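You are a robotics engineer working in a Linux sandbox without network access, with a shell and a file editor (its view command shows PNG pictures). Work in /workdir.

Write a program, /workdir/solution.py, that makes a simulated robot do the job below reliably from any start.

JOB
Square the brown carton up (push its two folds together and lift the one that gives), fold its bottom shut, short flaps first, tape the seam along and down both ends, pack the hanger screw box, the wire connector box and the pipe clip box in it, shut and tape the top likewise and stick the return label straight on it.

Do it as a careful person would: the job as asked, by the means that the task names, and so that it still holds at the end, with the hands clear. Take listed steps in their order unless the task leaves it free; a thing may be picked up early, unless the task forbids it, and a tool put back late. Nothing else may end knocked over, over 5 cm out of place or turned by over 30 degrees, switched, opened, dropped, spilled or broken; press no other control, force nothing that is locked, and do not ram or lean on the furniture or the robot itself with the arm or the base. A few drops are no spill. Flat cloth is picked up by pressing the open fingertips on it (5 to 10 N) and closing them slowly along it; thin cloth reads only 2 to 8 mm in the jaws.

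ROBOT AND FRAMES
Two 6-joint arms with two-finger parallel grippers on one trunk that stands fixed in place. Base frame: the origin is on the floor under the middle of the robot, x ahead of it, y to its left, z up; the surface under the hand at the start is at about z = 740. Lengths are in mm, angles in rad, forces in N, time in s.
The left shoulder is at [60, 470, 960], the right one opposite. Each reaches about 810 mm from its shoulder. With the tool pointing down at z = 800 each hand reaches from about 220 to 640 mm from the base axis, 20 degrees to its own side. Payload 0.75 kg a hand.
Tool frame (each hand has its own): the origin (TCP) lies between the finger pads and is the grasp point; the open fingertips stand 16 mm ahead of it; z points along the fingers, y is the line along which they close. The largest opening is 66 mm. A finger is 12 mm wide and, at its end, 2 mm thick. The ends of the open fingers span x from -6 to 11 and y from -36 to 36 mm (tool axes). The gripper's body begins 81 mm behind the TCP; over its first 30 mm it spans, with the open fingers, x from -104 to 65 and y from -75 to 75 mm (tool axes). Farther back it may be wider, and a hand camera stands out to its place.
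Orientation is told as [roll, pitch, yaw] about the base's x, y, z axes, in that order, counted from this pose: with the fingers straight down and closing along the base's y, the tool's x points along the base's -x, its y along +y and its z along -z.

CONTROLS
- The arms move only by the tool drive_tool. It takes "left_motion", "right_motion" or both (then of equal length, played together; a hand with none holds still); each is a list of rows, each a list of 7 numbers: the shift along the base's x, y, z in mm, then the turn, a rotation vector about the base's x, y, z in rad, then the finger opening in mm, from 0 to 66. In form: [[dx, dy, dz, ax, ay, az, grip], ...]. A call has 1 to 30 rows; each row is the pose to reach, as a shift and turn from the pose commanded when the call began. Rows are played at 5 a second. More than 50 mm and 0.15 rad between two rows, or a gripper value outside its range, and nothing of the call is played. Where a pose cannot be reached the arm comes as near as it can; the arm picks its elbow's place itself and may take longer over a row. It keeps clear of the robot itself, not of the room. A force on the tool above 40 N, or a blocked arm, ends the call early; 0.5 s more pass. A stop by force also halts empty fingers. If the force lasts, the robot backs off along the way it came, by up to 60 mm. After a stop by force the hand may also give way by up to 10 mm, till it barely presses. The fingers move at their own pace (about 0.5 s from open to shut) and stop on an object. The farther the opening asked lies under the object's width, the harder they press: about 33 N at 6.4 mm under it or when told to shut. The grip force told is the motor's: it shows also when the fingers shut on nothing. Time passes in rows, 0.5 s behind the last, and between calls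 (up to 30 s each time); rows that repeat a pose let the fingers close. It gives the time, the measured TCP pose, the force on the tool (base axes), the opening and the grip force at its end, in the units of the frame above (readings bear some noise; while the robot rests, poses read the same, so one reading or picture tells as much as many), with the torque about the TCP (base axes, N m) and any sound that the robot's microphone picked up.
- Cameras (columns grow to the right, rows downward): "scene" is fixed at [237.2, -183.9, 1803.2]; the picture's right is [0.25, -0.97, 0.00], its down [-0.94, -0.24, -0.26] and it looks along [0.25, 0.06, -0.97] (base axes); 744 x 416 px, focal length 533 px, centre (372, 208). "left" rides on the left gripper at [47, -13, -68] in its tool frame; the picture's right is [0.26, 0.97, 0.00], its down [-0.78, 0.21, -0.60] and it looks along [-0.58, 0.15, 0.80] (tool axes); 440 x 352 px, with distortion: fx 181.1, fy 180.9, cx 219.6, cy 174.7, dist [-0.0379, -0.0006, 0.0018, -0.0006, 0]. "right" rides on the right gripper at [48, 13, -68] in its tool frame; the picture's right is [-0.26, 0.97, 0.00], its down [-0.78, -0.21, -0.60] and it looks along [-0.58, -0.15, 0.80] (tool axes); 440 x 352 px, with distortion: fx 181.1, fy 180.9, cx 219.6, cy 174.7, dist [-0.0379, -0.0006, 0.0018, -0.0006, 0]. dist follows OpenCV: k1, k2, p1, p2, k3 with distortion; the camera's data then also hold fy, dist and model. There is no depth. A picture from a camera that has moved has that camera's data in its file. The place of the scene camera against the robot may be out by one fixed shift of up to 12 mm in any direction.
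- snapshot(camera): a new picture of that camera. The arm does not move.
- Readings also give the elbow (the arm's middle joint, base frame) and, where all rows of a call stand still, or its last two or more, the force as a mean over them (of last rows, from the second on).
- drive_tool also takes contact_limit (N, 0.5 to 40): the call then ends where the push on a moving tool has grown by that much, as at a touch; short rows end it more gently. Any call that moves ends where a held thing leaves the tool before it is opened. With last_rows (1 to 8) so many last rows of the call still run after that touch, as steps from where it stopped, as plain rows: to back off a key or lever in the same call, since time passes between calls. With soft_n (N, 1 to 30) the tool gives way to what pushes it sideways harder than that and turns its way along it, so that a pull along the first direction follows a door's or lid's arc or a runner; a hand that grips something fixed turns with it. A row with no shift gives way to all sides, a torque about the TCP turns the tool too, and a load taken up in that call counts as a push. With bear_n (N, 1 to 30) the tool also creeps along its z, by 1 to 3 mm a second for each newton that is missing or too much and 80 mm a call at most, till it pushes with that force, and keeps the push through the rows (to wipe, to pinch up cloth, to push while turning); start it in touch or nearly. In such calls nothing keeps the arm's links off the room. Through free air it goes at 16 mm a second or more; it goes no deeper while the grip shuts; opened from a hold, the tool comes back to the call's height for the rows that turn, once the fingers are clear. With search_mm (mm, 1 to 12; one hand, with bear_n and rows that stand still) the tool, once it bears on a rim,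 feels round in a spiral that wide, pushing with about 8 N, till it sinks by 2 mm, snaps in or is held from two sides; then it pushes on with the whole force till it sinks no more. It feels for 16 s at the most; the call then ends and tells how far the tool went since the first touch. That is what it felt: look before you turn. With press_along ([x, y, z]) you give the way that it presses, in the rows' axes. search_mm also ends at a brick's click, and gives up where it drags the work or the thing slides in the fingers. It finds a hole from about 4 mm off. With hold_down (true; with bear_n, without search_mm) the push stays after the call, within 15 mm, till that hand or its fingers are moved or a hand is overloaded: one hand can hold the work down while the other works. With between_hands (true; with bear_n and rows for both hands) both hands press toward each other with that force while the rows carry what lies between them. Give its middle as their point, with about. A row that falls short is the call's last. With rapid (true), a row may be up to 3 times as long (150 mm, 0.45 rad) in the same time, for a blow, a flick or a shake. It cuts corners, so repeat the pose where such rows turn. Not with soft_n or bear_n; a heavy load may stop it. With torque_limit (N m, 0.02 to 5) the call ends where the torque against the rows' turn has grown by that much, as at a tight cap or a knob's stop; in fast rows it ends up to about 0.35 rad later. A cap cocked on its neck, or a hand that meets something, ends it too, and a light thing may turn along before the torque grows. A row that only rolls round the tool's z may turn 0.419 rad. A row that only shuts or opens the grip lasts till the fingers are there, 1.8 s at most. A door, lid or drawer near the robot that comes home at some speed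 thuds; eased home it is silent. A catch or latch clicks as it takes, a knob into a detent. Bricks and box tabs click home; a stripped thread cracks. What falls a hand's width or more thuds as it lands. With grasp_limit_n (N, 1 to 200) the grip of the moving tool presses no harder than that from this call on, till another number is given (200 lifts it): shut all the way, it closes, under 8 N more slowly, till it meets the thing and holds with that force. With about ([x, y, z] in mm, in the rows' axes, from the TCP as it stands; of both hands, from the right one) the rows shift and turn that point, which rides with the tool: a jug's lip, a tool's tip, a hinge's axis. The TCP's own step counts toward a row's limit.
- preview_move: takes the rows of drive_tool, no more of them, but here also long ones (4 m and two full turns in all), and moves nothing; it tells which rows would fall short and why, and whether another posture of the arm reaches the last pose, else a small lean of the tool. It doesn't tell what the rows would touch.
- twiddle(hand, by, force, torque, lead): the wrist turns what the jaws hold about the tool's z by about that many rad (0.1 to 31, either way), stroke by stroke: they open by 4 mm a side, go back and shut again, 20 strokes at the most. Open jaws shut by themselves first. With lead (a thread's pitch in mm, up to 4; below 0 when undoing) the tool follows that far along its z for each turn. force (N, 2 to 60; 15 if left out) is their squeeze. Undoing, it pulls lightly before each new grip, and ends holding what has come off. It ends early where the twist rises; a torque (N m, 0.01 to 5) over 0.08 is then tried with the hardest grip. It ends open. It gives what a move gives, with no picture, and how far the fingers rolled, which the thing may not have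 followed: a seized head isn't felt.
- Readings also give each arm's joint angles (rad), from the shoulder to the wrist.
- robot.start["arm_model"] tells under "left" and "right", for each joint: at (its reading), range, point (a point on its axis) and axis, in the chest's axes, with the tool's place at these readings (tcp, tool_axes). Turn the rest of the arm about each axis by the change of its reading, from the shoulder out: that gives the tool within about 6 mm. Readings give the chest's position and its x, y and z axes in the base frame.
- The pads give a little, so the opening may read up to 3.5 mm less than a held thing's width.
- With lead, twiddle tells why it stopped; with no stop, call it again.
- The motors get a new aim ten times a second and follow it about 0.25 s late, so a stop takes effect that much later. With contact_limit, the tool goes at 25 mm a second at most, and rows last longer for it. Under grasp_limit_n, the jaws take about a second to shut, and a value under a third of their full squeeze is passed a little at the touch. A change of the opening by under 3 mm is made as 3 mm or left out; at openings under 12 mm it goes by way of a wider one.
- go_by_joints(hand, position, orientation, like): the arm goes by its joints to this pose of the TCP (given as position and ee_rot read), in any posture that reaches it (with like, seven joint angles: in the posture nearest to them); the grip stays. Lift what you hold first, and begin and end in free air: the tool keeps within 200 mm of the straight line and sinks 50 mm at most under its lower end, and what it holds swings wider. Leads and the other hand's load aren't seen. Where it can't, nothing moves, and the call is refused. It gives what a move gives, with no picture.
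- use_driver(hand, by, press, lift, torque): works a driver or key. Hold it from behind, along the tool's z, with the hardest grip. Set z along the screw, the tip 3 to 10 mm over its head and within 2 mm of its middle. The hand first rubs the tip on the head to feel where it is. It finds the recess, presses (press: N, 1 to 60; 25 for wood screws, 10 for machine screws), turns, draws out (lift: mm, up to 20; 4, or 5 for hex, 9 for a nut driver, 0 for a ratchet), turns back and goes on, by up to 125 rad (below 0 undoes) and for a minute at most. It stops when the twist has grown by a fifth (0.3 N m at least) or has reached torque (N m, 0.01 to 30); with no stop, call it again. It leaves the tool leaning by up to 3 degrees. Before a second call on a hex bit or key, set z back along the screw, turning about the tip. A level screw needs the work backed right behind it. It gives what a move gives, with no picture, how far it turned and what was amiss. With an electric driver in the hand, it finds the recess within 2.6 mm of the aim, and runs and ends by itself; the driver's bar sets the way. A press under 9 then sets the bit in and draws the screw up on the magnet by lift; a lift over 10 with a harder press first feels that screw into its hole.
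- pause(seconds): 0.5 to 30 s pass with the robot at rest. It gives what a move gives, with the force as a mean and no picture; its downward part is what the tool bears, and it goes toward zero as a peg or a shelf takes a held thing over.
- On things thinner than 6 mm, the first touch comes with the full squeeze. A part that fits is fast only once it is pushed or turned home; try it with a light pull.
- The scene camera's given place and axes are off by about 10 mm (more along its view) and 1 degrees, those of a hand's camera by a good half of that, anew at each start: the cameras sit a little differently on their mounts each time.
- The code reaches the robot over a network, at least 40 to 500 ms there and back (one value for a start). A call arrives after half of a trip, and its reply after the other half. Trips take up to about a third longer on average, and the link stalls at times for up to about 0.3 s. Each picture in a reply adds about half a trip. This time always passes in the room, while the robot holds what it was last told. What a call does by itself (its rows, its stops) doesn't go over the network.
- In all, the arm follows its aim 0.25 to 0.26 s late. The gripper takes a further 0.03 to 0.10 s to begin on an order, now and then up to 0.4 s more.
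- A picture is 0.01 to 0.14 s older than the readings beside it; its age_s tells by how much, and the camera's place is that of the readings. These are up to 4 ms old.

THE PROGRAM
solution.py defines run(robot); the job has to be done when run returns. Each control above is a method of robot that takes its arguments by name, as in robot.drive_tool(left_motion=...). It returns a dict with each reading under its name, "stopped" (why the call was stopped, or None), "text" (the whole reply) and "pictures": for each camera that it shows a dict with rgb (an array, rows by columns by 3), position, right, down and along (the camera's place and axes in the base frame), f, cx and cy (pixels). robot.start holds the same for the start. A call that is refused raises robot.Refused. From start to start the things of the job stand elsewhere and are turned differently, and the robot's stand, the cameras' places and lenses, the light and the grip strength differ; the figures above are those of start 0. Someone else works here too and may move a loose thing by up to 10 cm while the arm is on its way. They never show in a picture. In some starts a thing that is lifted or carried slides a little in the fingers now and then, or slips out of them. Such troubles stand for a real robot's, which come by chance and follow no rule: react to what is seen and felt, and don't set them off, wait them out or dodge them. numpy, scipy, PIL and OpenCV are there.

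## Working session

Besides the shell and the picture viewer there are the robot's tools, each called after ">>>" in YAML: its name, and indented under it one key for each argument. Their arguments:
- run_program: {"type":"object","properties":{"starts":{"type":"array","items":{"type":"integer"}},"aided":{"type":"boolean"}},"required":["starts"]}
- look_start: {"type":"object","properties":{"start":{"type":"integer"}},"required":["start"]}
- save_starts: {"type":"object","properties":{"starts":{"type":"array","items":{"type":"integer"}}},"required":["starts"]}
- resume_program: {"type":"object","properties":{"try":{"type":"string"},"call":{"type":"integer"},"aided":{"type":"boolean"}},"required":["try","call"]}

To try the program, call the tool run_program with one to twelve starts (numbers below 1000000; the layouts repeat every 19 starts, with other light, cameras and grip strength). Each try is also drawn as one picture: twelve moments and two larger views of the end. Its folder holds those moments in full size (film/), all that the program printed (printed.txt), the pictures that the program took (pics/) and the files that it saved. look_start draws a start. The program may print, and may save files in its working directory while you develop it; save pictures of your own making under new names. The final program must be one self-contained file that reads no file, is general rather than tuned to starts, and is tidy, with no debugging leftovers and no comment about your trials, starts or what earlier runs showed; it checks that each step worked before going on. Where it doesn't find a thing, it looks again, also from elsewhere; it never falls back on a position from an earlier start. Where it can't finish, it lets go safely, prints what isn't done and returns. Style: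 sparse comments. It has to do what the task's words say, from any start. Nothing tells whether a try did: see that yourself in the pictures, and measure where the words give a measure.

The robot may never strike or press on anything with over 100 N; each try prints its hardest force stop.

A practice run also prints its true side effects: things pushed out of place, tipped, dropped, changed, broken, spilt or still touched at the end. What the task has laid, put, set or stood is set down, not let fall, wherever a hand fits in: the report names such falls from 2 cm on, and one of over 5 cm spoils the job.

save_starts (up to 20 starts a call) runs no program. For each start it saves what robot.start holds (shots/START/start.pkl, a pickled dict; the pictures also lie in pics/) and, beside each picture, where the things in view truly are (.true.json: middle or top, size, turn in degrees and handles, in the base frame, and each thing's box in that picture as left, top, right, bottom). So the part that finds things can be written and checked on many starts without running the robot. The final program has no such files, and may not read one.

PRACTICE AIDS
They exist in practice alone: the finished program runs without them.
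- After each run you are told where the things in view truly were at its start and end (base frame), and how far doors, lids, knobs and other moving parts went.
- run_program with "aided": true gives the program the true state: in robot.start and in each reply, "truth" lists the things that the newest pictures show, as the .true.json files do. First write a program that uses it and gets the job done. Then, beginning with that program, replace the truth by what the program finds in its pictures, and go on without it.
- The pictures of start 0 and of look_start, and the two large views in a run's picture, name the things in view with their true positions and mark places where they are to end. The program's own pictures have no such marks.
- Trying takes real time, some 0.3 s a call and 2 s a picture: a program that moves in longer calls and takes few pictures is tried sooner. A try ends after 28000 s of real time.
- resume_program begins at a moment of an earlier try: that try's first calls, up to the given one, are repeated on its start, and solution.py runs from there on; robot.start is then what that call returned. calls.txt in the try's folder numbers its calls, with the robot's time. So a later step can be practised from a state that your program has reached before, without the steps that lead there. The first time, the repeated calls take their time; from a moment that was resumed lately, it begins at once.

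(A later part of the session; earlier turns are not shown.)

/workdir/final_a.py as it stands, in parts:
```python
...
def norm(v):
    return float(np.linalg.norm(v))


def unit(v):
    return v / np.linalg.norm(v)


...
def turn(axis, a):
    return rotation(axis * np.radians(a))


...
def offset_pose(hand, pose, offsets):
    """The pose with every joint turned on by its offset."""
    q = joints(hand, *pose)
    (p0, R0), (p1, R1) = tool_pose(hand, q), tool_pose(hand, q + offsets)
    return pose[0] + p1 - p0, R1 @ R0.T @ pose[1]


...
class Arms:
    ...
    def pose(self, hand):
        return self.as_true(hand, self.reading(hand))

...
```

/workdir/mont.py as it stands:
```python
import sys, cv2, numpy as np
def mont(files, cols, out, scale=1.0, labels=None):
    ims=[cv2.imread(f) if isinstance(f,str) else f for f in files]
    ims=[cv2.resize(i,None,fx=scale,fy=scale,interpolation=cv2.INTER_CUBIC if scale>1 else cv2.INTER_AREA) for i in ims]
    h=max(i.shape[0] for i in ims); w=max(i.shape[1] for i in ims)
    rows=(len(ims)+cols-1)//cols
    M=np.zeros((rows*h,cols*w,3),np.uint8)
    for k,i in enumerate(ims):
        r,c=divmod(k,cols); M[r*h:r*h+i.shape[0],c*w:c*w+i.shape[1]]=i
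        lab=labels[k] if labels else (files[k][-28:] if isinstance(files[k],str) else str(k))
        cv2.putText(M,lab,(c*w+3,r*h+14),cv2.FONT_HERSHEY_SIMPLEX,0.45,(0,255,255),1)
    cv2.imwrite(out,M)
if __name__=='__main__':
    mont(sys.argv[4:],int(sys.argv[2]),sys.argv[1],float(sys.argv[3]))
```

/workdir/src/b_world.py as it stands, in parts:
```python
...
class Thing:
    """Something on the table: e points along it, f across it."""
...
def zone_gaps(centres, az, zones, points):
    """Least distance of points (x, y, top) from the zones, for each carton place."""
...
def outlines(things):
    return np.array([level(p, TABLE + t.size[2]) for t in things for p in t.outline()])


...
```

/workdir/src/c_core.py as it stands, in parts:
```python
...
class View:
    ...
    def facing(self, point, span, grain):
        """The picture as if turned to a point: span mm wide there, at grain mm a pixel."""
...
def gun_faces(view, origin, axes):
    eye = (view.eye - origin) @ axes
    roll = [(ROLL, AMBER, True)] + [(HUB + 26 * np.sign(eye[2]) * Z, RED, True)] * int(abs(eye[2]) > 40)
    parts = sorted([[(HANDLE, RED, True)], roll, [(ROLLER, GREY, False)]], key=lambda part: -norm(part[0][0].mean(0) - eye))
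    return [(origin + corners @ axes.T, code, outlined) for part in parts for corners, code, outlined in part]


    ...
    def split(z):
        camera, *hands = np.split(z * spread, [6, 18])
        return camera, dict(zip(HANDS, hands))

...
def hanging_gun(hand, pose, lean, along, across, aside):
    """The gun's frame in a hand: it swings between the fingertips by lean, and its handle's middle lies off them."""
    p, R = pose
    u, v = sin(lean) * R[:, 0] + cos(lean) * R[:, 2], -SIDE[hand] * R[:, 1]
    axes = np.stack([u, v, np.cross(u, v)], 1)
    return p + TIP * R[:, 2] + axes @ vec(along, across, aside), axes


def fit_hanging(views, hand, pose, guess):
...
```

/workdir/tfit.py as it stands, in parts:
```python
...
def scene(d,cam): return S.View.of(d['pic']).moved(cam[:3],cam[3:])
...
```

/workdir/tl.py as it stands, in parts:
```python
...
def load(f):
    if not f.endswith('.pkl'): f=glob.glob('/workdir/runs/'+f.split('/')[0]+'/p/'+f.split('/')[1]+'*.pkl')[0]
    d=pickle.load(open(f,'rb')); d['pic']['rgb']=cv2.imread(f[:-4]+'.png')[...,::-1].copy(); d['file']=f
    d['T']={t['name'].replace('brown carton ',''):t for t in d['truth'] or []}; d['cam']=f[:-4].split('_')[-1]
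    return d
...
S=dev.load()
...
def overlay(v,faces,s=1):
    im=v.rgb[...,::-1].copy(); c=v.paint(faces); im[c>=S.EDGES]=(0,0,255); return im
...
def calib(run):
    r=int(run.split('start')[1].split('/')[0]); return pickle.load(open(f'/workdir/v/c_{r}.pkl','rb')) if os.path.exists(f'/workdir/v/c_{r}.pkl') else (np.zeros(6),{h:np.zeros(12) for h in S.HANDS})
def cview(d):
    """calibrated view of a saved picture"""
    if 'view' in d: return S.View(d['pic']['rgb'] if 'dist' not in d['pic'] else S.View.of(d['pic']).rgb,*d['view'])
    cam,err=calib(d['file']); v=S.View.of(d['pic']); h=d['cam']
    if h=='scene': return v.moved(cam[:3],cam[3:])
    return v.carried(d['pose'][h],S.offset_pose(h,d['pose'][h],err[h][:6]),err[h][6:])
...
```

View /workdir/v/a.png

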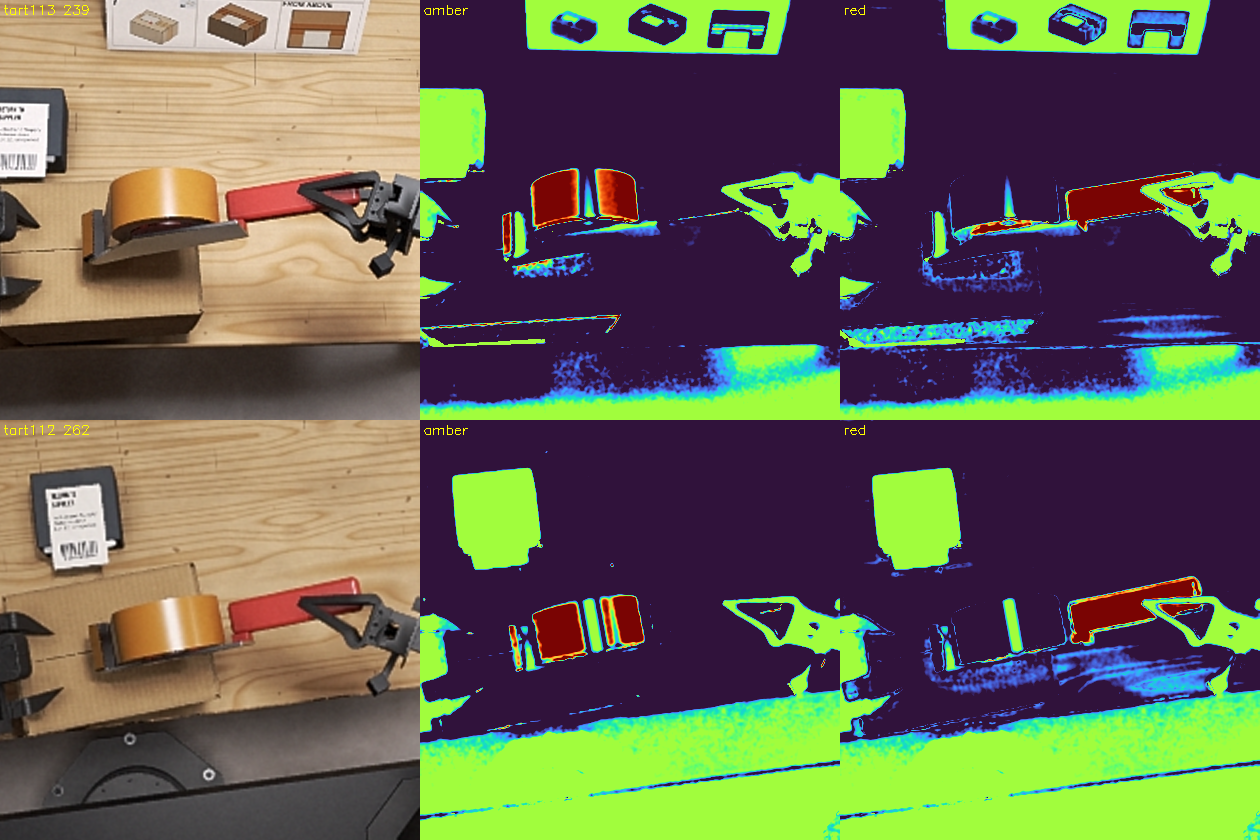

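```bash
cd /workdir; sed -n 236,275p src/c_core.py; sed -n '/    def weigh/,/^def /p' src/c_core.py | head -60; cat > /tmp/th.py <<'E'
from tl import *
import sys
S.log=lambda *a:None
ims=[];L=[]
def truegun(t,hand,R):
    c=S.vec(*t['centre']); h=S.vec(*t['handles'][0]); a=S.unit(c-h); w=S.unit(np.cross(a,-S.SIDE[hand]*R[:,1])); u=S.turn(w,-10.3)@a; v=np.cross(w,u); return h,np.stack([u,v,w],1)
for run in sys.argv[1:]:
    for f in sorted(glob.glob(f'runs/{run}/p/*scene.pkl')):
        d=pickle.load(open(f,'rb'))
        if 'hover' not in d['who'] or 'lay_strip' not in d['who'] or 'gst' in d['who']: continue
        d=load(f); n=int(f.split('/')[-1][:4]); v=cview(d)
        t=d['T']['red tape gun']; hand=min(S.HANDS,key=lambda h:(d['jaws'][h]>0)*1000+S.norm(d['pose'][h][0]-t['handles'][0]))
        cam,err=calib(f); pose=S.offset_pose(hand,d['pose'][hand],err[hand][:6])
        x=S.fit_hanging([v],hand,pose,d['held']); o2,A2=S.hanging_gun(hand,pose,*x); o,A=truegun(t,hand,pose[1])
        print(run,n,d['held'],x,o2+A2@S.ROLLER_AT-o-A@S.ROLLER_AT,o2-o,(v.eye-o)@A, os.path.exists(f'v/c_{run.split("start")[1]}.pkl'))
        z=v.facing(o2+100*A2[:,0],380,1.7); ims.append(overlay(z,S.gun_faces(z,o2,A2))); L.append(f'{run[-7:]} {n} fit');ims.append(overlay(z,S.gun_faces(z,o,A))); L.append('true')
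        if len(ims)>=6: break
mont(ims[:18],2,'v/a.png',1,L)
E
PYTHONPATH=.:$PYTHONPATH python3 /tmp/th.py 142_start113; grep -n "calibrated" runs/142_start113/log.txt | cut -c1-400; grep -n "c_%\|c_{" *.py | head
```

```text
def oblong(k, e0, e1, half, *heights):
    return np.array([(e, f, z) for z in heights for e, f in ((e0, -half), (e1, -half), (e1, half), (e0, half))]) @ k.axes + k.c


def box_faces(name, floor, x, y, az):
    (length, width, height), k = BOXES[name], Thing((x, y, floor), az)
    return [(oblong(k, -length / 2 - 6, length / 2 + 6, width / 2 + 6, height), AROUND, False),
            (oblong(k, -length / 2, length / 2, width / 2, height), TINTS[name], True),
            (oblong(k, 6 - length / 2, length / 2 - 6, width / 2 - 6, height), PALE, True)]


def label_faces(k):
    return [(oblong(k, -LABEL[0] / 2, LABEL[0] / 2, LABEL[1] / 2, 0), WHITE, True)]


def feeder_faces(x, y, az):
    k = Thing((x, y, LABEL_HEIGHT), az)
    return [(oblong(k, -30, 82, FEEDER[1] / 2, 0, -FEEDER[2]), GREY, False)] + label_faces(k)


def drum(along, across, radius, *sides):
    return np.array([(along + radius * cos(a), across + radius * sin(a), side) for side in sides for a in range(0, 360, 24)])


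# The gun's frame lies in the middle of its handle: along it, toward the roll's side, along the roll's axle.
HANDLE = np.array(list(itertools.product((-62, 62), (-11, 11), (-15, 15))), float)
ROLL, HUB, ROLLER = drum(123, 23, 53, -25, 25), drum(123, 23, 37, 0), drum(230, -31, 13, -28, 28)
ROLLER_AT = vec(230, -31, 0)


def gun_faces(view, origin, axes):
    eye = (view.eye - origin) @ axes
    roll = [(ROLL, AMBER, True)] + [(HUB + 26 * np.sign(eye[2]) * Z, RED, True)] * int(abs(eye[2]) > 40)
    parts = sorted([[(HANDLE, RED, True)], roll, [(ROLLER, GREY, False)]], key=lambda part: -norm(part[0][0].mean(0) - eye))
    return [(origin + corners @ axes.T, code, outlined) for part in parts for corners, code, outlined in part]


def lying_gun(x, y, az):
    return vec(x, y, TABLE + 29), turn(Z, az)

    def weigh(self, regions, edges):
        self.maps = np.zeros((EDGES + 8, *self.shape), np.float32)
        self.maps[1:1 + len(regions)], self.maps[EDGES:] = regions, edges
        self.index = np.arange(self.maps[0].size).reshape(self.shape)

    def paint(self, faces):
        """Faces are (corners, map, outlined), farthest first; two corners make a line, many a convex body."""
        canvas = np.zeros(self.shape, np.uint8)
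        pixels, at = np.rint(16 * self.project(np.concatenate([face[0] for face in faces]))).astype(np.int32), 0
        for corners, code, outlined in faces:
            ring, at = pixels[at:at + len(corners)], at + len(corners)
            if len(ring) > 4:
                ring = cv2.convexHull(ring)[:, 0]
            if len(ring) > 2:
                cv2.fillConvexPoly(canvas, ring, int(code), 8, 4)
            if outlined:
                ring = ring.tolist()
                for a, b in zip(ring, ring[1:] + ring[:1]):
                    cv2.line(canvas, a, b, EDGES + round(math.atan2(b[1] - a[1], b[0] - a[0]) * 8 / math.pi) % 8, 1, 8, 4)
        return canvas

    def score(self, faces):
        canvas = self.paint(faces)
        x, y, w, h = cv2.boundingRect(canvas)
        part = np.s_[y:y + h, x:x + w]
        return float(self.maps.take(canvas[part] * np.int32(self.index.size) + self.index[part]).sum())

    def share(self, faces):
        """The mean evidence over the painted pixels."""
        return self.score(faces) / max(np.count_nonzero(self.paint(faces)), 50)


def panel(view, origin, u, v):
142_start113 239 [25.7 13.8 -0.9 -3.6] [24.2 17.8 -6.4 -1.4] [12.9 15.4 -9.7] [  8.2  13.6 -12.8] [ -69.6  666.6 -188.9] False
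142_start113 241 [24.2 17.8 -6.4 -1.4] [ 24.1  19.2 -14.2  -0. ] [ 15.3  14.9 -16.4] [  9.5  12.6 -20. ] [ -74.3  688.2 -194.8] False
142_start113 242 [24.2 17.8 -6.4 -1.4] [ 23.7  19.4 -12.9  -0.6] [ 16.6  15.6 -15.2] [  9.   13.2 -18.8] [ -74.3  688.2 -194.8] False
9:calibrated 898 1107 [85, 109, 115, 84, 48, 95, 95, 96, 93, 87, 105, 95] [ 0.   0.6  0.4 -0.5  0.4  0.8 -0.5  0.7 -0.2  0.9  0.4  0.4 -0.6  0.5 -1.3 -0.1  0.7 -0.5  0.3  0.3  0.1  0.2 -0.2  0.6 -0.   0.1  0.9 -0.5 -1.1 -0.1]
tcal3.py:25:            tr=S.vec(*ds[0]['T']['return label']['centre']); print(run,'cam',cam[:3],np.degrees(cam[3:]),[np.degrees(err[h][:6]) for h in S.HANDS],[err[h][6:9] for h in S.HANDS]); pickle.dump((cam,err),open(f'v/c_{r}.pkl','wb'))
tl.py:39:    r=int(run.split('start')[1].split('/')[0]); return pickle.load(open(f'/workdir/v/c_{r}.pkl','rb')) if os.path.exists(f'/workdir/v/c_{r}.pkl') else (np.zeros(6),{h:np.zeros(12) for h in S.HANDS})
```

View /workdir/v/a.png

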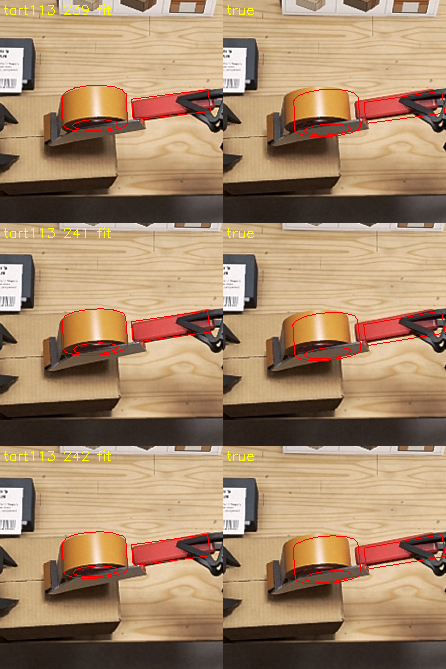

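```bash
cd /workdir; cat > /tmp/th2.py <<'E'
from tl import *
import sys
S.log=lambda *a:None
def truegun(t,hand,R):
    c=S.vec(*t['centre']); h=S.vec(*t['handles'][0]); a=S.unit(c-h); w=S.unit(np.cross(a,-S.SIDE[hand]*R[:,1])); u=S.turn(w,-10.3)@a; v=np.cross(w,u); return h,np.stack([u,v,w],1)
res={}
for run in sorted(glob.glob('runs/142_start*'))+sorted(glob.glob('runs/139_start*'))[:5]:
    for f in sorted(glob.glob(f'{run}/p/*scene.pkl')):
        d=pickle.load(open(f,'rb'))
        if 'see_held_gun' not in d['who'] or 'lay_strip' not in d['who']: continue
        d=load(f); v=cview(d)
        if 'red tape gun' not in d['T']: continue
        t=d['T']['red tape gun']; hand=min(S.HANDS,key=lambda h:(d['jaws'][h]>0)*1000+S.norm(d['pose'][h][0]-t['handles'][0]))
        pose=d['pose'][hand]; o,A=truegun(t,hand,pose[1]); row=[]
        for g in d['held'],d['held']*(1,1,0,1):
            x=S.fit_hanging([v],hand,pose,g); x=g if x is None else x
            o2,A2=S.hanging_gun(hand,pose,*x); row.append(np.r_[o2+A2@S.ROLLER_AT-o-A@S.ROLLER_AT,x[2]])
        res.setdefault((hand,'hover' in d['who']),[]).append(row)
for k,r in res.items():
    r=np.array(r); print(k,len(r)); 
    for i in 0,1: print('   mean',r[:,i].mean(0),'sd',r[:,i].std(0),'max',abs(r[:,i]).max(0))
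E
(time PYTHONPATH=.:$PYTHONPATH timeout 280 python3 /tmp/th2.py) 2>&1 | tail -20 &
sed -n '1,200p' runs/142_start121/log.txt | cut -c1-190 | grep -v "^   share" | awk '/lifting/{f=1} {if(f||$0!~/^#/)print}' | head -90; wait; cat tls.py
```

```text
== 0 clear the table @call 0 pics 0 clock 0 real 0 cpu 0
calibrated 793 974 [77, 113, 76, 89, 46, 92, 42, 53, 57, 101, 127, 101] [-0.1 -0.4  0.3 -0.7  0.8 -0.5  1.1  0.3 -0.7 -0.8  1.2 -0.7 -0.4  0.6 -0.2 -0.6 -0.  -0.3  1.7  0.5  0.4 -1.4  0.1 -0
  edges (222,252) carton (486,-387,744) 109 label (553,-148,815) -15 gun (522,-762,740) 17 ['(315,-34)', '(471,53)', '(311,-216)']
room 726.9 726.9
== 1 square the carton up @call 110 pics 29 clock 250 real 319 cpu 32
  lying (486,-387,744) 109 ang 3 [2.0] err (-5,-0,1)
flat [60011, 4567, 1115]
  lying (488,-393,744) 108 ang 3 [2.0] err (-3,-6,0)
  lying (541,-371,744) 91 ang 3 [2.0] err (-7,-2,-1)
  lying (547,-373,744) 91 ang 3 [2.0] err (-8,-2,1)
DRAG 95 (548,-377,744) 90
  lying (546,-375,744) 92 ang 3 [2.0] err (-6,-1,1)
flat [103726, 1230, 1382, 1382]
  lying (545,-376,744) 92 ang 3 [2.0] err (-7,-2,1)
  lying (346,-318,744) 91 ang 2 [2.0] err (-5,-1,1)
  lying (335,-311,744) 93 ang 2 [2.0] err (-5,-5,-0)
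DRAG -10 (335,-310,0) 91.6
  lying (329,-304,744) 95 ang 1 [2.0] err (-5,0,1)
flat [1283, 1055]
  lying (329,-309,744) 95 ang 0 [2.0] err (-5,-4,1)
  lying (329,-308,744) 95 ang 0 [2.0] err (-5,-4,-0)
  lying (327,-313,744) 94 ang 0 [2.0] err (-5,-5,-1)
  lying (327,-313,744) 95 ang 0 [2.0] err (-5,-6,-0)
DRAG -10 (330,-310,0) 91.2
  lying (326,-309,744) 96 ang 0 [2.0] err (-5,0,1)
flat [1756, 1139]
  lying (326,-314,744) 95 ang 0 [2.0] err (-5,-5,-0)
  lying (331,-312,744) 93 ang 0 [2.0] err (-4,-4,0)
DRAG -10 (335,-310,0) 91.8
  lying (332,-306,744) 94 ang 0 [2.0] err (-3,1,1)
flat [959, 1131]
  lying (330,-308,744) 93 ang 0 [2.0] err (-5,-1,0)
     [-73.2   0.5 163.6] [143.9  11.6  23. ]
     [-51.1   1.2 154.5] [142.8   8.9  23.3]
     [-36.3   0.5 148.9] [146.1  16.5  23.6]
     133.6 133.8 [-13.8  -1.4 124.5]
     133.8 134 [-13.9  -1.3 124.4]
     134 118 [-33.7  -5.8 137.6]
     118 102 [-56.8  -6.  153.6]
  lying (332,-348,744) 91 ang 93 [93.9] err (-7,1,-1)
lifting (315,-343,847) (315,-343,847) 737.9 18.8
base {'left': (300, False), 'right': (120, False)}
#196 L(310,-161,864) lag(-18,-14,3) F(-4,9,5) g60 R(319,-516,876) lag(9,-17,3) F(1,-0,3) g60
#197 L(311,-167,834) lag(1,-6,13) F(-5,10,6) g60 R(318,-512,847) lag(2,-2,-1) F(-3,3,6) g60
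('right', True) 76
   mean [ 7.6 10.4 -8.6 -6.7] sd [7.1 4.5 6.3 5.6] max [21.5 20.5 23.3 22.3]
   mean [ 7.  10.8 -6.4 -4.5] sd [6.6 4.2 4.7 3.7] max [17.2 20.7 15.4 11.4]
('right', False) 72
   mean [  5.7  12.1   1.4 -14.1] sd [ 7.9  5.5 11.7  8.8] max [25.9 20.5 41.9 38.7]
   mean [ 3.4 14.4  9.8 -5.5] sd [6.9 4.3 8.1 3.2] max [19.2 22.8 20.5 12.9]
('left', True) 75
   mean [ 0.8 -4.2 -4.3 -1.2] sd [5.  3.5 4.1 3.8] max [11.5 16.6 14.3 10.8]
   mean [ 0.6 -4.3 -3.7 -0.6] sd [5.  3.1 3.2 2.6] max [11.  15.3 12.6  7.2]
('left', False) 76
   mean [ 1.1 -7.1  1.3 -3.5] sd [5.2 5.9 7.8 4.7] max [11.4 20.3 25.2 14.1]
   mean [ 0.8 -7.8  3.3 -1.5] sd [5.3 5.7 8.  2.2] max [10.1 18.  24.8  7.1]

real	2m6.376s
user	2m3.619s
sys	0m1.664s
from tsq import *
S.I=lambda v:'('+','.join('%.0f'%x for x in v)+')'; S.log=print
for s,c,az in (3,(378,-280),97),(4,(360,-280),92),(6,(340,-343),95),(7,(333,-359),94),(8,(365,-284),89),(14,(360,-320),90),(16,(350,-300),90),(0,(400,-235),90):
    edges,k,lab,feeder,gun=scene(s); j=S.Job.__new__(S.Job); j.edges,j.feeder,j.gun,j.boxes=edges,feeder,gun,{}
    j.lifting_spot(S.Thing((*c,847),az))
```

```bash
cd /workdir; sed -n '/^lifting/,$p' runs/142_start121/log.txt | cut -c1-210 | head -48; cat > /tmp/ac.py <<'E'
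import glob,re,numpy as np
res={'strip1':[],'strip2':[]}
for f in sorted(glob.glob('runs/13[4-9]_start*/log.txt')+glob.glob('runs/14*_start*/log.txt')):
    st=None
    for l in open(f):
        if l.startswith('=='): st=l.split()[1]
        m=re.match(r'\s+\(\((20), .*est \((.*?)\) true \((.*?)\)',l)
        if m and st in res: res[st].append((float(m[2].split(',')[1]),float(m[3].split(',')[1])))
for k,r in res.items():
    r=np.array(r); print(k,len(r),r.mean(0),r.std(0),np.percentile(r[:,1],[0,5,25,50,75,95,100]))
E
python3 /tmp/ac.py; grep -h "^lifting" runs/13[4-9]_start*/log.txt runs/14*_start*/log.txt | awk '{print $4, $5, $2, $3}' | sort -n | tail -12;  for f in $(grep -l "^lifting" runs/13[4-9]_start*/log.txt runs/14*_start*/log.txt); do awk -v f=$f '/^lifting/{if($4>675)print f,$0}' $f; done
```

```text
lifting (315,-343,847) (315,-343,847) 737.9 18.8
base {'left': (300, False), 'right': (120, False)}
#196 L(310,-161,864) lag(-18,-14,3) F(-4,9,5) g60 R(319,-516,876) lag(9,-17,3) F(1,-0,3) g60
#197 L(311,-167,834) lag(1,-6,13) F(-5,10,6) g60 R(318,-512,847) lag(2,-2,-1) F(-3,3,6) g60
#198 L(311,-175,845) lag(2,-5,15) F(-4,11,7) g60 R(319,-513,846) lag(1,-2,1) F(-4,3,4) g60
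#199 L(313,-195,848) lag(1,-4,12) F(-6,13,5) g60 R(318,-495,843) lag(2,-0,4) F(3,-3,-5) g60
#200 L(328,-207,849) lag(-15,8,11) F(-8,25,8) g60 R(318,-488,843) lag(2,-7,4) F(5,-15,-6) g60 bear10
#201 L(329,-207,849) lag(-16,8,11) F(-8,25,8) g60 R(318,-488,843) lag(2,-6,4) F(4,-15,-7) g60 bear10
span 249.2 [array([119.5,  16.7,   2.1]), array([-129.1,    0.3,   -4.2])]
#202 L(330,-208,849) lag(-17,6,23) F(2,7,-8) g61 R(319,-489,867) lag(-1,6,5) F(6,-20,-7) g60 bear10
#203 L(335,-207,850) lag(-22,4,71) F(0,0,1) g60 R(319,-487,888) lag(-1,4,5) F(1,-1,-1) g60 bear10 !!stopped in row 6 (left hand): the force on the tool passed its limit a
#204 L(363,-210,865) lag(-27,3,40) F(4,6,-13) g59 R(320,-482,932) lag(-2,-5,4) F(3,-16,-4) g61 bear10
#205 L(341,-233,889) lag(-5,25,72) F(14,-27,-27) g60 R(319,-462,980) lag(-1,-25,6) F(5,-5,-6) g60 bear10
#206 L(341,-233,891) lag(-20,171,93) F(-4,11,4) g60 R(319,-459,980) lag(14,118,7) F(-4,3,1) g60 bear10 !!stopped in row 2 (left hand): the force on the tool passed its limit a
#207 L(353,-163,904) lag(-33,101,79) F(-7,12,5) g60 R(324,-389,978) lag(7,48,10) F(-4,3,2) g60 bear10 !!stopped in row 13 (left hand): the force on the tool passed its limit 
Trouble: the carton slipped from the hands.

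#208 L(350,-146,997) lag(5,7,17) F(7,-11,-5) g60 R(324,-412,1007) lag(-2,-2,4) F(1,1,-6) g60
#209 L(290,465,1097) lag(13,11,2) F(6,-0,3) g60 R(260,-570,1091) lag(-8,15,-6) F(4,-2,2) g60
  lying (345,-315,744) 81 ang 90 [77.3] err (-12,-38,0)
lifting (328,-313,847) (328,-313,847) 723.2 13.1
base {'left': (300, False), 'right': (120, False)}
#213 L(352,-136,866) lag(-13,-12,0) F(-8,9,6) g60 R(302,-486,877) lag(9,-17,1) F(0,-1,3) g60
#214 L(354,-140,835) lag(-0,-4,12) F(-7,10,6) g60 R(300,-479,848) lag(2,-1,-2) F(-3,2,5) g60
#215 L(356,-145,845) lag(-1,-5,14) F(-7,10,5) g60 R(301,-481,845) lag(2,-1,1) F(-3,2,4) g60
#216 L(352,-164,848) lag(-0,-5,11) F(-8,13,6) g60 R(306,-463,844) lag(1,1,2) F(1,-3,-2) g60
#217 L(370,-174,850) lag(-18,5,8) F(-10,23,9) g60 R(308,-448,844) lag(-1,-13,2) F(2,-12,-6) g60 bear10
#218 L(370,-174,850) lag(-19,5,9) F(-7,23,8) g61 R(309,-448,844) lag(-2,-13,2) F(2,-13,-7) g60 bear10 {'left hand out of reach, approached as far as the arm can': 'row 4 (row 4: joint 2 at its end (1 is at the 
span 249.4 [array([127.5,  20.4,   3.1]), array([-121.2,    2.8,   -2.8])]
#219 L(377,-173,851) lag(-26,-1,21) F(-1,17,-3) g60 R(311,-447,867) lag(-5,-3,6) F(1,-15,-8) g60 bear10
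#220 L(383,-173,851) lag(-32,-1,68) F(23,-15,-29) g60 R(314,-444,889) lag(-7,-7,4) F(-0,-20,-6) g60 bear10
#221 L(414,-172,871) lag(-62,-2,103) F(5,4,-12) g59 R(320,-435,931) lag(-15,-15,9) F(1,-13,-5) g60 bear10
#222 L(437,-175,907) lag(-85,0,123) F(15,-0,-18) g58 R(324,-425,982) lag(-19,-25,9) F(-1,-16,-1) g61 bear10
#223 L(437,-173,904) lag(-97,128,81) F(-10,13,3) g60 R(323,-423,983) lag(2,98,5) F(-3,3,0) g60 bear10 !!stopped in row 2 (left hand): the force on the tool passed its limit a
#224 L(334,-127,989) lag(3,82,-6) F(8,-10,-6) g60 R(331,-250,978) lag(-6,-74,10) F(-1,-0,4) g60 bear10
#225 L(336,-145,1000) lag(7,98,-13) F(-6,12,2) g60 R(327,-229,975) lag(-5,-96,12) F(7,-1,-7) g60 bear10
Trouble: the carton slipped from the hands.

#226 L(338,-125,996) lag(-0,5,14) F(9,-12,-5) g60 R(326,-253,1009) lag(-3,-1,3) F(5,1,-5) g60
#227 L(292,467,1097) lag(13,11,4) F(7,-0,3) g60 R(262,-568,1092) lag(-15,13,-9) F(3,-2,-1) g60
  lying (342,-324,744) 57 ang 102 [101.9] err (-6,-1,0)
lifting (340,-296,847) (296,-173,847) 620.6 -27.9
base {'left': (270, False), 'right': (120, False)}
#231 L(394,-92,932) lag(-23,-20,-64) F(-11,11,6) g60 R(246,-468,950) lag(6,4,-79) F(4,-3,12) g60 {'left hand out of reach, approached as far as the arm can': 'row 18 (row 18: joint 2 at its end (1 is at the sho
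Trouble: an arm was stopped on its way.

#232 L(408,-74,985) lag(1,2,26) F(13,-12,-6) g60 R(232,-486,1006) lag(-2,-1,7) F(2,0,-6) g60
#233 L(291,466,1094) lag(9,18,5) F(8,-0,4) g60 R(258,-567,1084) lag(-3,16,3) F(2,-1,-2) g60
strip1 53 [ 1.16981132 -3.60377358] [1.78817762 6.08226504] [-14.  -13.   -8.   -5.    1.    5.4   7. ]
strip2 50 [ 0.44 -1.52] [3.14426462 4.50883577] [-12.    -9.65  -4.    -1.     1.75   5.     7.  ]
639.6 57.9 (348,-247,847) (338,-230,847)
639.7 30.4 (330,-291,847) (330,-231,847)
639.8 40.1 (348,-222,847) (348,-222,847)
640.4 26.4 (353,-234,847) (348,-226,847)
640.4 27.9 (335,-280,847) (335,-230,847)
640.8 3.9 (320,-347,847) (286,-253,847)
645.6 16.4 (329,-305,847) (308,-249,847)
656.9 5.8 (316,-300,847) (291,-269,847)
672.5 19.4 (313,-349,847) (278,-289,847)
723.2 13.1 (328,-313,847) (328,-313,847)
735.3 21.2 (314,-352,847) (306,-346,847)
737.9 18.8 (315,-343,847) (315,-343,847)
runs/139_start101/log.txt lifting (314,-352,847) (306,-346,847) 735.3 21.2
runs/142_start121/log.txt lifting (315,-343,847) (315,-343,847) 737.9 18.8
runs/142_start121/log.txt lifting (328,-313,847) (328,-313,847) 723.2 13.1
```

```bash
cd /workdir; grep -n "ROBOT_FRONT\|^PLATFORM\|^FEEDER\|FAR_LIMIT" src/b_world.py | head; cat tsq.py | head -20; sed -n '/^lifting/,+14p' runs/139_start101/log.txt | cut -c1-170; grep -l "672.5 19.4\|656.9 5.8\|640.8 3.9" runs/*/log.txt; cat > /tmp/tl2.py <<'E'
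from tsq import *
import numpy as np
for lab,c,az,edges in ((553,-148,-15),(315,-343),91,(222,252)),((553,-148,-15),(328,-313),81,(222,252)):
    L=S.Thing((lab[0],lab[1],815),lab[2]); feeder=scene(7)[3]; print(feeder.c,feeder.az,feeder.size,scene(7)[2].c)
    k=S.Thing((*c,847),az)
    zones, points = [(-126, 126, -122, 180, 0), (0, 330, -85, 105, 45)], S.outlines([feeder])
    for x in range(320,255,-10):
        cs=np.array([(x,y,847.) for y in range(-340,-219,20)])
        gap=np.min([S.zone_gaps(k.c+t*(cs-k.c),k.az,zones,points) for t in (.5,1)],0)
        reach=np.linalg.norm((cs+120*k.e-S.SHOULDER['left'])[:,:2],axis=1)
        print(x,' '.join('%3.0f/%3.0f'%z for z in zip(gap,reach)))
E
PYTHONPATH=.:$PYTHONPATH python3 /tmp/tl2.py
```

```text
6:FEEDER, LABEL, GUN = (145, 118, 75), (114, 76), (330, 125, 65)
8:FAR_LIMIT, ROBOT_FRONT = 690., 200.
46:PLATFORM = Thing((0, 0, TABLE), 0, (2 * ROBOT_FRONT, 1400, 95))
114:            cost += (z < 920) * np.maximum(0, ROBOT_FRONT + 100 + f / 2 - wrist[:, 0]) ** 2
118:    cost += np.maximum(0, ROBOT_FRONT + 150 - near / (2 if need['wish'] else 1) - centres[:, 0]) ** 2
119:    cost += np.maximum(0, centres[:, 0] + 150 + far - FAR_LIMIT) ** 2
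from tl import *
import re
S.log=lambda *a:0
L=pickle.load(open('v/layouts.pkl','rb'))
KN={0:((288,352),(538,-698,10)),1:((276,452),(551,-558,1)),2:((232,446),(511,-623,21)),3:((280,302),(532,-780,21)),4:((280,236),(507,-781,2)),5:((328,450),(544,-597,11)),6:((184,306),(443,-677,14)),7:((226,252),(520,-765,17)),8:((326,354),(533,-716,24)),13:((278,402),(528,-693,4)),14:((274,400),(477,-650,-1)),16:((234,354),(462,-689,12)),17:((286,356),(510,-690,12)),
9:((290,430),(500,-620,10)),10:((286,334),(512,-640,27)),11:((342,432),(540,-621,-8)),12:((284,356),(493,-696,10)),15:((274,400),(544,-638,27)),18:((328,450),(544,-597,11))}
def scene(s):
    _,(c,az),(lc,laz),_=L[s]; edges,g=KN[s]; lab=S.Thing(lc,laz)
    return edges,S.Thing(c,az),lab,S.Thing(S.level(lab.at(14),740),laz,S.FEEDER),S.Thing((g[0],g[1],740),g[2],S.GUN)
if __name__=='__main__':
  for s in range(19):
    edges,k,lab,feeder,gun=scene(s); txt=''
    for st in 'square','bottom','top':
        need=S.STAGES[st]; c,p=S.plan_place(need,[feeder,*S.gun_parts(gun)],edges,k)
        gaps=[S.zone_gaps(p.c[None],p.az,need['free'],S.outlines(t))[0] for t in ([feeder],S.gun_parts(gun))]
        reach=[max(S.norm(S.level(p.at(e,f),z)-S.SHOULDER[h]) for e,f,z in need[h]) for h in S.HANDS]
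        txt+=f' | {c:5.0f} ({p.c[0]:.0f},{p.c[1]:.0f},{p.az}) g{gaps[0]:.0f},{gaps[1]:.0f} r{reach[0]:.0f},{reach[1]:.0f}'
    aside=S.Thing(gun.c-90*S.Y,gun.az); c,p=S.plan_place(S.STAGES['square'],[feeder,*S.gun_parts(aside)],edges,k); txt=txt[:43]+f' ASIDE {c:.0f} ({p.c[0]:.0f},{p.c[1]:.0f},{p.az}) gunY-leftedge {gun.c[1]-edges[1]:.0f}'
    print(s,edges[0],k.c[:2].astype(int),round(k.az),txt)
lifting (314,-352,847) (306,-346,847) 735.3 21.2
base {'left': (270, False), 'right': (105, False)}
#204 L(302,-174,864) lag(44,18,26) F(-6,10,6) g60 R(326,-527,874) lag(-12,18,-6) F(2,-1,3) g60
#205 L(302,-178,834) lag(0,-5,13) F(-6,11,7) g60 R(322,-519,846) lag(3,-2,2) F(-5,4,6) g60
#206 L(301,-182,841) lag(1,-4,20) F(-4,8,3) g60 R(325,-522,845) lag(4,-2,3) F(-6,4,4) g60
#207 L(299,-183,842) lag(3,-4,25) F(-1,2,-2) g60 R(326,-522,846) lag(4,-2,5) F(-4,4,1) g60
#208 L(304,-202,855) lag(-1,-5,12) F(-7,14,6) g60 R(326,-504,845) lag(1,0,6) F(5,-6,-8) g60
#209 L(315,-215,853) lag(-11,8,14) F(-7,22,8) g59 R(329,-498,847) lag(-1,-5,4) F(6,-16,-7) g60 bear10
#210 L(318,-215,853) lag(-14,8,14) F(-11,30,10) g59 R(330,-499,847) lag(-2,-4,3) F(7,-19,-7) g60 bear10
span 251.8 [array([119.9,  14.2,   6.1]), array([-131.7,    6.9,    0. ])]
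#211 L(316,-209,853) lag(-21,2,19) F(2,6,-8) g60 R(325,-490,873) lag(-10,4,-1) F(9,-20,-6) g60 bear10
#212 L(317,-210,853) lag(-22,4,64) F(16,-19,-30) g60 R(326,-490,889) lag(-10,4,-3) F(8,-23,-5) g60 bear10
#213 L(318,-210,855) lag(-23,4,117) F(2,-2,-0) g60 R(325,-490,893) lag(-9,5,38) F(-3,2,4) g60 bear10 !!stopped in row 2 (left hand): the force on the tool passed its limi
#214 L(334,-216,861) lag(-18,5,49) F(2,4,-16) g59 R(333,-482,944) lag(-6,-7,2) F(6,-13,-4) g60 bear10
#215 L(335,-207,860) lag(-15,194,131) F(-7,14,6) g60 R(332,-473,949) lag(-30,178,37) F(-6,3,2) g60 bear10 !!stopped in row 3 (left hand): the force on the tool passed its
runs/134_start82/log.txt
runs/134_start83/log.txt
runs/142_start120/log.txt
[ 571.4 -152.1  740. ] -17.0 (145, 118, 75) [ 558. -148.  815.]
320  18/737   4/718 -13/699 -14/681 -14/662 -14/644 -15/626
310  18/733   4/714  -3/696  -5/677  -6/658  -6/640  -6/622
300  19/730   7/711   5/692  -1/673  -1/655  -1/636  -1/618
290  22/727  15/708   5/689   4/670   4/651   4/633   4/614
280  25/724  15/705  10/686   9/667   9/648   9/629   9/610
270  25/721  15/702  15/682  14/663  14/644  14/626  14/607
260  25/718  20/699  20/679  19/660  19/641  19/622  19/603
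[ 571.4 -152.1  740. ] -17.0 (145, 118, 75) [ 558. -148.  815.]
320  29/746  19/727   6/709 -11/690 -28/672 -25/654 -23/636
310  30/742  20/723  10/705  -7/686 -19/668 -16/650 -22/632
300  31/738  22/720  12/701  -6/682  -9/664 -11/646 -21/627
290  31/735  24/716  13/697  -2/679  -3/660 -10/642 -19/623
280  32/732  25/713  16/694   8/675   0/656 -10/638 -14/619
270  35/728  26/709  18/690   8/672   1/653  -9/634  -9/616
260  36/725  26/706  19/687   9/668   2/649  -5/631  -4/612
```

```bash
cd /workdir; sed -n '/^def aim/,$p' src/a_base.py | grep -v "^$" | sed -n 1,215p; sed -n '/^class Thing/,/^STAGES/p' src/b_world.py | grep -v "^$"; grep -n "def gun_parts" -A5 src/*.py; grep -n "find_gun\|see_gun\|self.gun\b" src/*.py | cut -c1-150
```

```text
def aim(az, tilt, roll=0):
    """Tool that points down, swung up by tilt toward az; at roll 0 its camera is underneath."""
    return turn(Z, az) @ turn(-Y, tilt) @ DOWN @ turn(Z, roll)
def tip_at(p, R):
    return p - TIP * R[:, 2], R
def joints(hand, p, R):
    """Joint angles for a tool pose; a pose too far away gets the stretched arm."""
    w = p - WRIST * R[:, 2] - SHOULDER[hand]
    d = np.clip(norm(w), 30, UPPER + FORE - .01)
    waist, rise = np.arctan2(w[1], w[0]), np.arctan2(norm(w[:2]), w[2])
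    upper = rise - np.arccos((d * d + UPPER ** 2 - FORE ** 2) / (2 * d * UPPER)) - CRANK
    fore = rise + np.arccos((d * d + FORE ** 2 - UPPER ** 2) / (2 * d * FORE))
    M = (rotation(Z * waist) @ rotation(Y * fore)).T @ R
    return vec(waist, upper, fore - upper, np.arctan2(M[1, 2], M[0, 2]),
               np.arccos(np.clip(M[2, 2], -1, 1)), np.arctan2(M[2, 1], -M[2, 0]))
def tool_pose(hand, q):
    p, R = SHOULDER[hand], np.eye(3)
    links = (0 * Z, vec(60, 0, 300), FORE * Z, 0 * Z, 0 * Z, WRIST * Z)
    for axis, link, a in zip((Z, Y, Y, Z, Y, Z), links, q):
        R = R @ rotation(axis * a)
        p = p + R @ link
    return p, R
def offset_pose(hand, pose, offsets):
    """The pose with every joint turned on by its offset."""
    q = joints(hand, *pose)
    (p0, R0), (p1, R1) = tool_pose(hand, q), tool_pose(hand, q + offsets)
    return pose[0] + p1 - p0, R1 @ R0.T @ pose[1]
def stretch(hand, p, R):
    return norm(p - WRIST * R[:, 2] - SHOULDER[hand])
def reaches(hand, p, R, limit=592):
    q = joints(hand, p, R)
    return stretch(hand, p, R) < limit and np.all(q > RANGE[:, 0] + .06) and np.all(q < RANGE[:, 1] - .06)
def within_reach(hand, p, R, limit=596):
    """The pose, drawn level toward the shoulder as far as the arm needs."""
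    w = p - WRIST * R[:, 2] - SHOULDER[hand]
    over = norm(w[:2]) - np.sqrt(max(limit ** 2 - w[2] ** 2, 0))
    return p - max(over, 0) * unit(level(w, 0)), R
def blend(a, b, t):
    return a[0] + t * (b[0] - a[0]), rotation(t * rotvec(b[1] @ a[1].T)) @ a[1]
def row_count(a, b, step, swing):
    return max(1, int(np.ceil(max(norm(b[0] - a[0]) / step, norm(rotvec(b[1] @ a[1].T)) / swing))))
# ---------------------------------------------------------------- moving
HOME = {'left': (vec(290, 470, 1090), DOWN), 'right': (vec(260, -570, 1090), DOWN)}
class Arms:
    """Keeps track of the commanded poses and turns poses into rows; the joints' offsets are allowed for."""
    def __init__(self, robot):
        self.robot, self.read = robot, robot.start
        self.errors = {h: np.zeros(12) for h in HANDS}
        self.cmd = {h: self.pose(h) for h in HANDS}
        self.jaws = {h: 66. for h in HANDS}
        self.sounds, self.unsure, self.stopped = [], set(), None
    def call(self, control, **args):
        reply = getattr(self.robot, control)(**args)
        if 'left_position' in reply:
            self.read = reply
        if reply.get('heard'):
            self.sounds.append(str(reply['heard']))
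        return reply
    def wait(self, seconds):
        self.call('pause', seconds=seconds)
    def as_read(self, hand, pose):
        return offset_pose(hand, pose, -self.errors[hand][:6])
    def as_true(self, hand, pose):
        return offset_pose(hand, pose, self.errors[hand][:6])
    def reading(self, hand):
        r, p, y = self.read[hand + '_ee_rot']
        return vec(*self.read[hand + '_position']), rotation(Z * y) @ rotation(Y * p) @ rotation(X * r) @ DOWN
    def pose(self, hand):
        return self.as_true(hand, self.reading(hand))
    def tip(self, hand):
        p, R = self.pose(hand)
        return p + TIP * R[:, 2]
    def opening(self, hand):
        return self.read[hand + '_opening']
    def force(self, hand):
        return vec(*self.read[hand + '_ft_force'])
    def sync(self, *hands):
        for h in hands:
            self.cmd[h] = self.pose(h)
            self.unsure.add(h)
    def play(self, paths, **options):
        """Drive through lists of read poses, one a row after the first; False if the robot stopped short."""
        now = {h: path[0] for h, path in paths.items()}
        for i in range(1, max(map(len, paths.values())), 30):
            part = {h: path[i:i + 30] for h, path in paths.items()}
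            rows = {h + '_motion': [[*map(float, p - now[h][0]), *map(float, rotvec(R @ now[h][1].T)), float(self.jaws[h])]
                                    for p, R in part[h]] for h in part}
            reply = self.call('drive_tool', **rows, **options)
            self.stopped = reply['stopped']
            if self.stopped or any('out of reach' in key for key in reply):
                self.sync(*part)
                return False
            for h in part:
                p, R = part[h][-1]
                if 'bear_n' in options and 'between_hands' not in options:
                    d = unit(vec(*options['press_along']))
                    p = p + d * ((self.reading(h)[0] - p) @ d)
                    self.unsure.add(h)
                now[h] = p, R
                self.cmd[h] = self.as_true(h, now[h])
        return True
    def go(self, ways, step=35, swing=.12, rest=0, **options):
        """Straight lines through the given poses of each hand, in step with each other."""
        ways = {h: [self.as_read(h, pose) for pose in [self.cmd[h]] + (way if isinstance(way, list) else [way])]
                for h, way in ways.items()}
        paths = {h: way[:1] for h, way in ways.items()}
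        for k in range(1, max(len(way) for way in ways.values())):
            legs = {h: (way[min(k - 1, len(way) - 1)], way[min(k, len(way) - 1)]) for h, way in ways.items()}
            n = max(row_count(*leg, step, swing) for leg in legs.values())
            for h, leg in legs.items():
                paths[h] += [blend(*leg, j / n) for j in range(1, n + 1)]
        return self.play({h: path + path[-1:] * rest for h, path in paths.items()}, **options)
    def shift(self, hand, by, **options):
        p, R = self.cmd[hand]
        return self.go({hand: within_reach(hand, p + by, R)}, **options)
    def lift(self, hand, height):
        """Up, and in from full stretch, where the elbow's friction would read as a great force."""
        p, R = self.cmd[hand]
        return self.go({hand: within_reach(hand, p + height * Z, R, 562)}, step=20)
    def travel(self, ways):
        """Through free air, evenly in the joints, so that no joint runs into its stop, but never sagging below the straight way."""
        paths = {}
        for h, way in ways.items():
            paths[h], a = [], joints(h, *self.cmd[h])
            wrist = vec(*self.read[h + '_joint angles'][4:]) * (-SIDE[h], 1, -SIDE[h])
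            a[3:] = wrist + min((wrap(q - wrist, 2 * np.pi) for q in (a[3:], a[3:] * (1, -1, 1) + (np.pi, 0, np.pi))), key=norm)
            for goal in way if isinstance(way, list) else [way]:
                b = joints(h, *within_reach(h, *goal))
                fine = [tool_pose(h, a + t * (b - a)) for t in np.linspace(0, 1, 13)]
                n = max(row_count(u, v, 44 / 12, .135 / 12) for u, v in zip(fine, fine[1:]))
                for t in np.arange(1, n + 1) / n:
                    p, R = tool_pose(h, a + t * (b - a))
                    paths[h].append(within_reach(h, level(p, max(p[2], (1 - t) * fine[0][0][2] + t * fine[-1][0][2])), R, 600))
                a = b
        if not self.go(paths, step=49, swing=.148):
            raise Failed('an arm was stopped on its way')
    def home(self, *hands):
        self.travel({h: HOME[h] for h in hands or HANDS})
        for h in self.unsure & set(hands or HANDS):
            self.call('go_by_joints', hand=h, position=list(HOME[h][0]), orientation=[0, 0, 0])
            self.cmd[h] = self.as_true(h, HOME[h])
            self.unsure.remove(h)
    def settle(self, goals, tolerance=2.5, tries=2):
        """Take out the lag of the soft joints."""
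        for _ in range(tries):
            off = {h: goal[0] - self.pose(h)[0] for h, goal in goals.items()}
            if max(map(norm, off.values())) < tolerance:
                break
            self.go({h: within_reach(h, self.cmd[h][0] + off[h] * min(1, 30 / (norm(off[h]) + .1)),
                                     goals[h][1] @ self.pose(h)[1].T @ self.cmd[h][1], 603) for h in goals})
    def land(self, hand, p, R):
        """Come down to a pose from above, allowing for the lag that shows on the way."""
        self.go({hand: within_reach(hand, p + 36 * Z, R)}, step=22)
        for _ in range(2):
            off = p - self.pose(hand)[0]
            if norm(off) > 4:
                self.shift(hand, off, step=12)
    def grip(self, hand, width, force=200, rows=3):
        self.jaws[hand] = width
        self.go({hand: self.cmd[hand]}, rest=rows, grasp_limit_n=force)
    def press(self, hand, force, along=-Z, tries=5, **options):
        """Creep until the tool bears on something with that force."""
        for _ in range(tries):
            before = self.pose(hand)[0]
            self.go({hand: self.cmd[hand]}, rest=9, bear_n=force, press_along=list(map(float, along)), **options)
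            if (self.pose(hand)[0] - before) @ along < 2:
                return True
        return False
    def track(self, ways, lead=None, most=.18, **options):
        """Follow poses one call each, leading with the waist by as much as it lags."""
        lead = lead or dict.fromkeys(ways, 0.)
        for poses in zip(*ways.values()):
            goals = dict(zip(ways, poses))
            swung = {h: within_reach(h, SHOULDER[h] + rotation(Z * lead[h]) @ (p - SHOULDER[h]),
                                     rotation(Z * lead[h]) @ R, 602) for h, (p, R) in goals.items()}
            if not self.go(swung, **options):
                break
            for h, (p, R) in goals.items():
                arm = level(p - SHOULDER[h], 0)
                lead[h] = np.clip(lead[h] + .9 * (p - self.pose(h)[0]) @ np.cross(Z, arm) / (arm @ arm), -most, most)
        return lead
class Thing:
    """Something on the table: e points along it, f across it."""
    def __init__(self, c, az, size=None):
        self.c, self.az, self.size = vec(*c), az, size
        c, s = math.cos(math.radians(az)), math.sin(math.radians(az))
        self.axes = np.array([[c, s, 0], [s, -c, 0], [0, 0, 1]])
        self.e, self.f = self.axes[:2]
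    def at(self, e=0., f=0., z=0.):
        return self.c + e * self.e + f * self.f + z * Z
    def local(self, p):
        return (p - self.c) @ self.axes.T
    def outline(self):
        return np.array([self.at(i * self.size[0] / 2, j * self.size[1] / 2) for i in np.linspace(-1, 1, 9)
                         for j in np.linspace(-1, 1, 5)])
    def distance(self, p):
        d = self.local(p)
        over = np.stack([abs(d[..., 0]) - self.size[0] / 2, abs(d[..., 1]) - self.size[1] / 2,
                         p[..., 2] - TABLE - self.size[2]], -1)
        return np.linalg.norm(np.maximum(over, 0), axis=-1)
    def gap(self, other):
        """Room to another thing on the table; below zero where they overlap."""
        return (abs(self.local(other.outline())[:, :2]) - vec(*self.size[:2]) / 2).max(1).min()
TOP = Thing((0, 0, TABLE), 0, (4000, 4000, 0))
PLATFORM = Thing((0, 0, TABLE), 0, (2 * ROBOT_FRONT, 1400, 95))
def gun_parts(gun):
    """Handle, frame and roll."""
    return [Thing(gun.at(e, f), gun.az, size) for e, f, size in ((-93, 17, (135, 32, 48)), (45, 18, (220, 95, 60)), (30, -6, (100, 112, 60)))]
def hand_gap(p, R, things):
    balls = p + HAND_BALLS[:, :3] @ R.T
    return min([(t.distance(balls) - HAND_BALLS[:, 3]).min() for t in things], default=99)
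def flap_point(k, flap, radius, angle, along=0., off=5.):
    """On the outer face of an upper flap of the standing carton; angle 90 is shut."""
    out, half, hinge, side = {'left': (k.e, LENGTH / 2 + 1, 47, k.f), 'right': (-k.e, LENGTH / 2 + 1, 47, k.f),
                              'front': (-k.f, WIDTH / 2 + 1, 51.5, k.e), 'back': (k.f, WIDTH / 2 + 1, 51.5, k.e)}[flap]
    return (k.c + half * out + hinge * Z + along * side + radius * (cos(angle) * Z - sin(angle) * out)
            + off * (cos(angle) * out + sin(angle) * Z))
# What each stage needs round the carton: rectangles (e0, e1, f0, f1) that must be free above a height,
# places (e, f, z) that each wrist must reach, the ends of its middle line, and their good and least distance
# from the table's edge.
FOOT = (-130, 130, -90, 90, 0)
STAGES = {
src/b_world.py:49:def gun_parts(gun):
src/b_world.py-50-    """Handle, frame and roll."""
src/b_world.py-51-    return [Thing(gun.at(e, f), gun.az, size) for e, f, size in ((-93, 17, (135, 32, 48)), (45, 18, (220, 95, 60)), (30, -6, (100, 112, 60)))]
src/b_world.py-52-
src/b_world.py-53-
src/b_world.py-54-def hand_gap(p, R, things):
src/c_core.py:477:def find_gun(view):
src/c_eyes.py:52:        self.see_gun()
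src/c_eyes.py:117:    def see_gun(self):
src/c_eyes.py:121:            gun = find_gun(self.view('right'))
src/c_eyes.py:123:                self.gun = gun
src/d_steps.py:73:        return [self.feeder, *gun_parts(self.gun)] + [box for name, box in self.boxes.items() if name not in but]
src/d_steps.py:230:        aside = Thing(self.gun.c - 90 * Y, self.gun.az, GUN)
src/d_steps.py:231:        now, then = (plan_place(STAGES['square'], [self.feeder, *gun_parts(gun)], self.edges, self.carton)[0] for gun in (self.gun,
src/d_steps.py:234:            self.gun_place = self.gun
src/d_steps.py:747:            gun = self.gun
src/d_steps.py:750:            self.gun = find_gun(self.view('right')) or self.see_gun()
src/d_steps.py:751:            if norm(self.gun.c - gun.c) < 25 and abs(self.gun.az - gun.az) < 15:
src/d_steps.py:752:                return self.gun
src/d_steps.py:756:        self.land('right', self.gun.at(along, 17, 42), aim(self.gun.az, 0))
src/d_steps.py:763:        left = self.gun
src/d_steps.py:930:        gun = self.gun = self.gun_place
```

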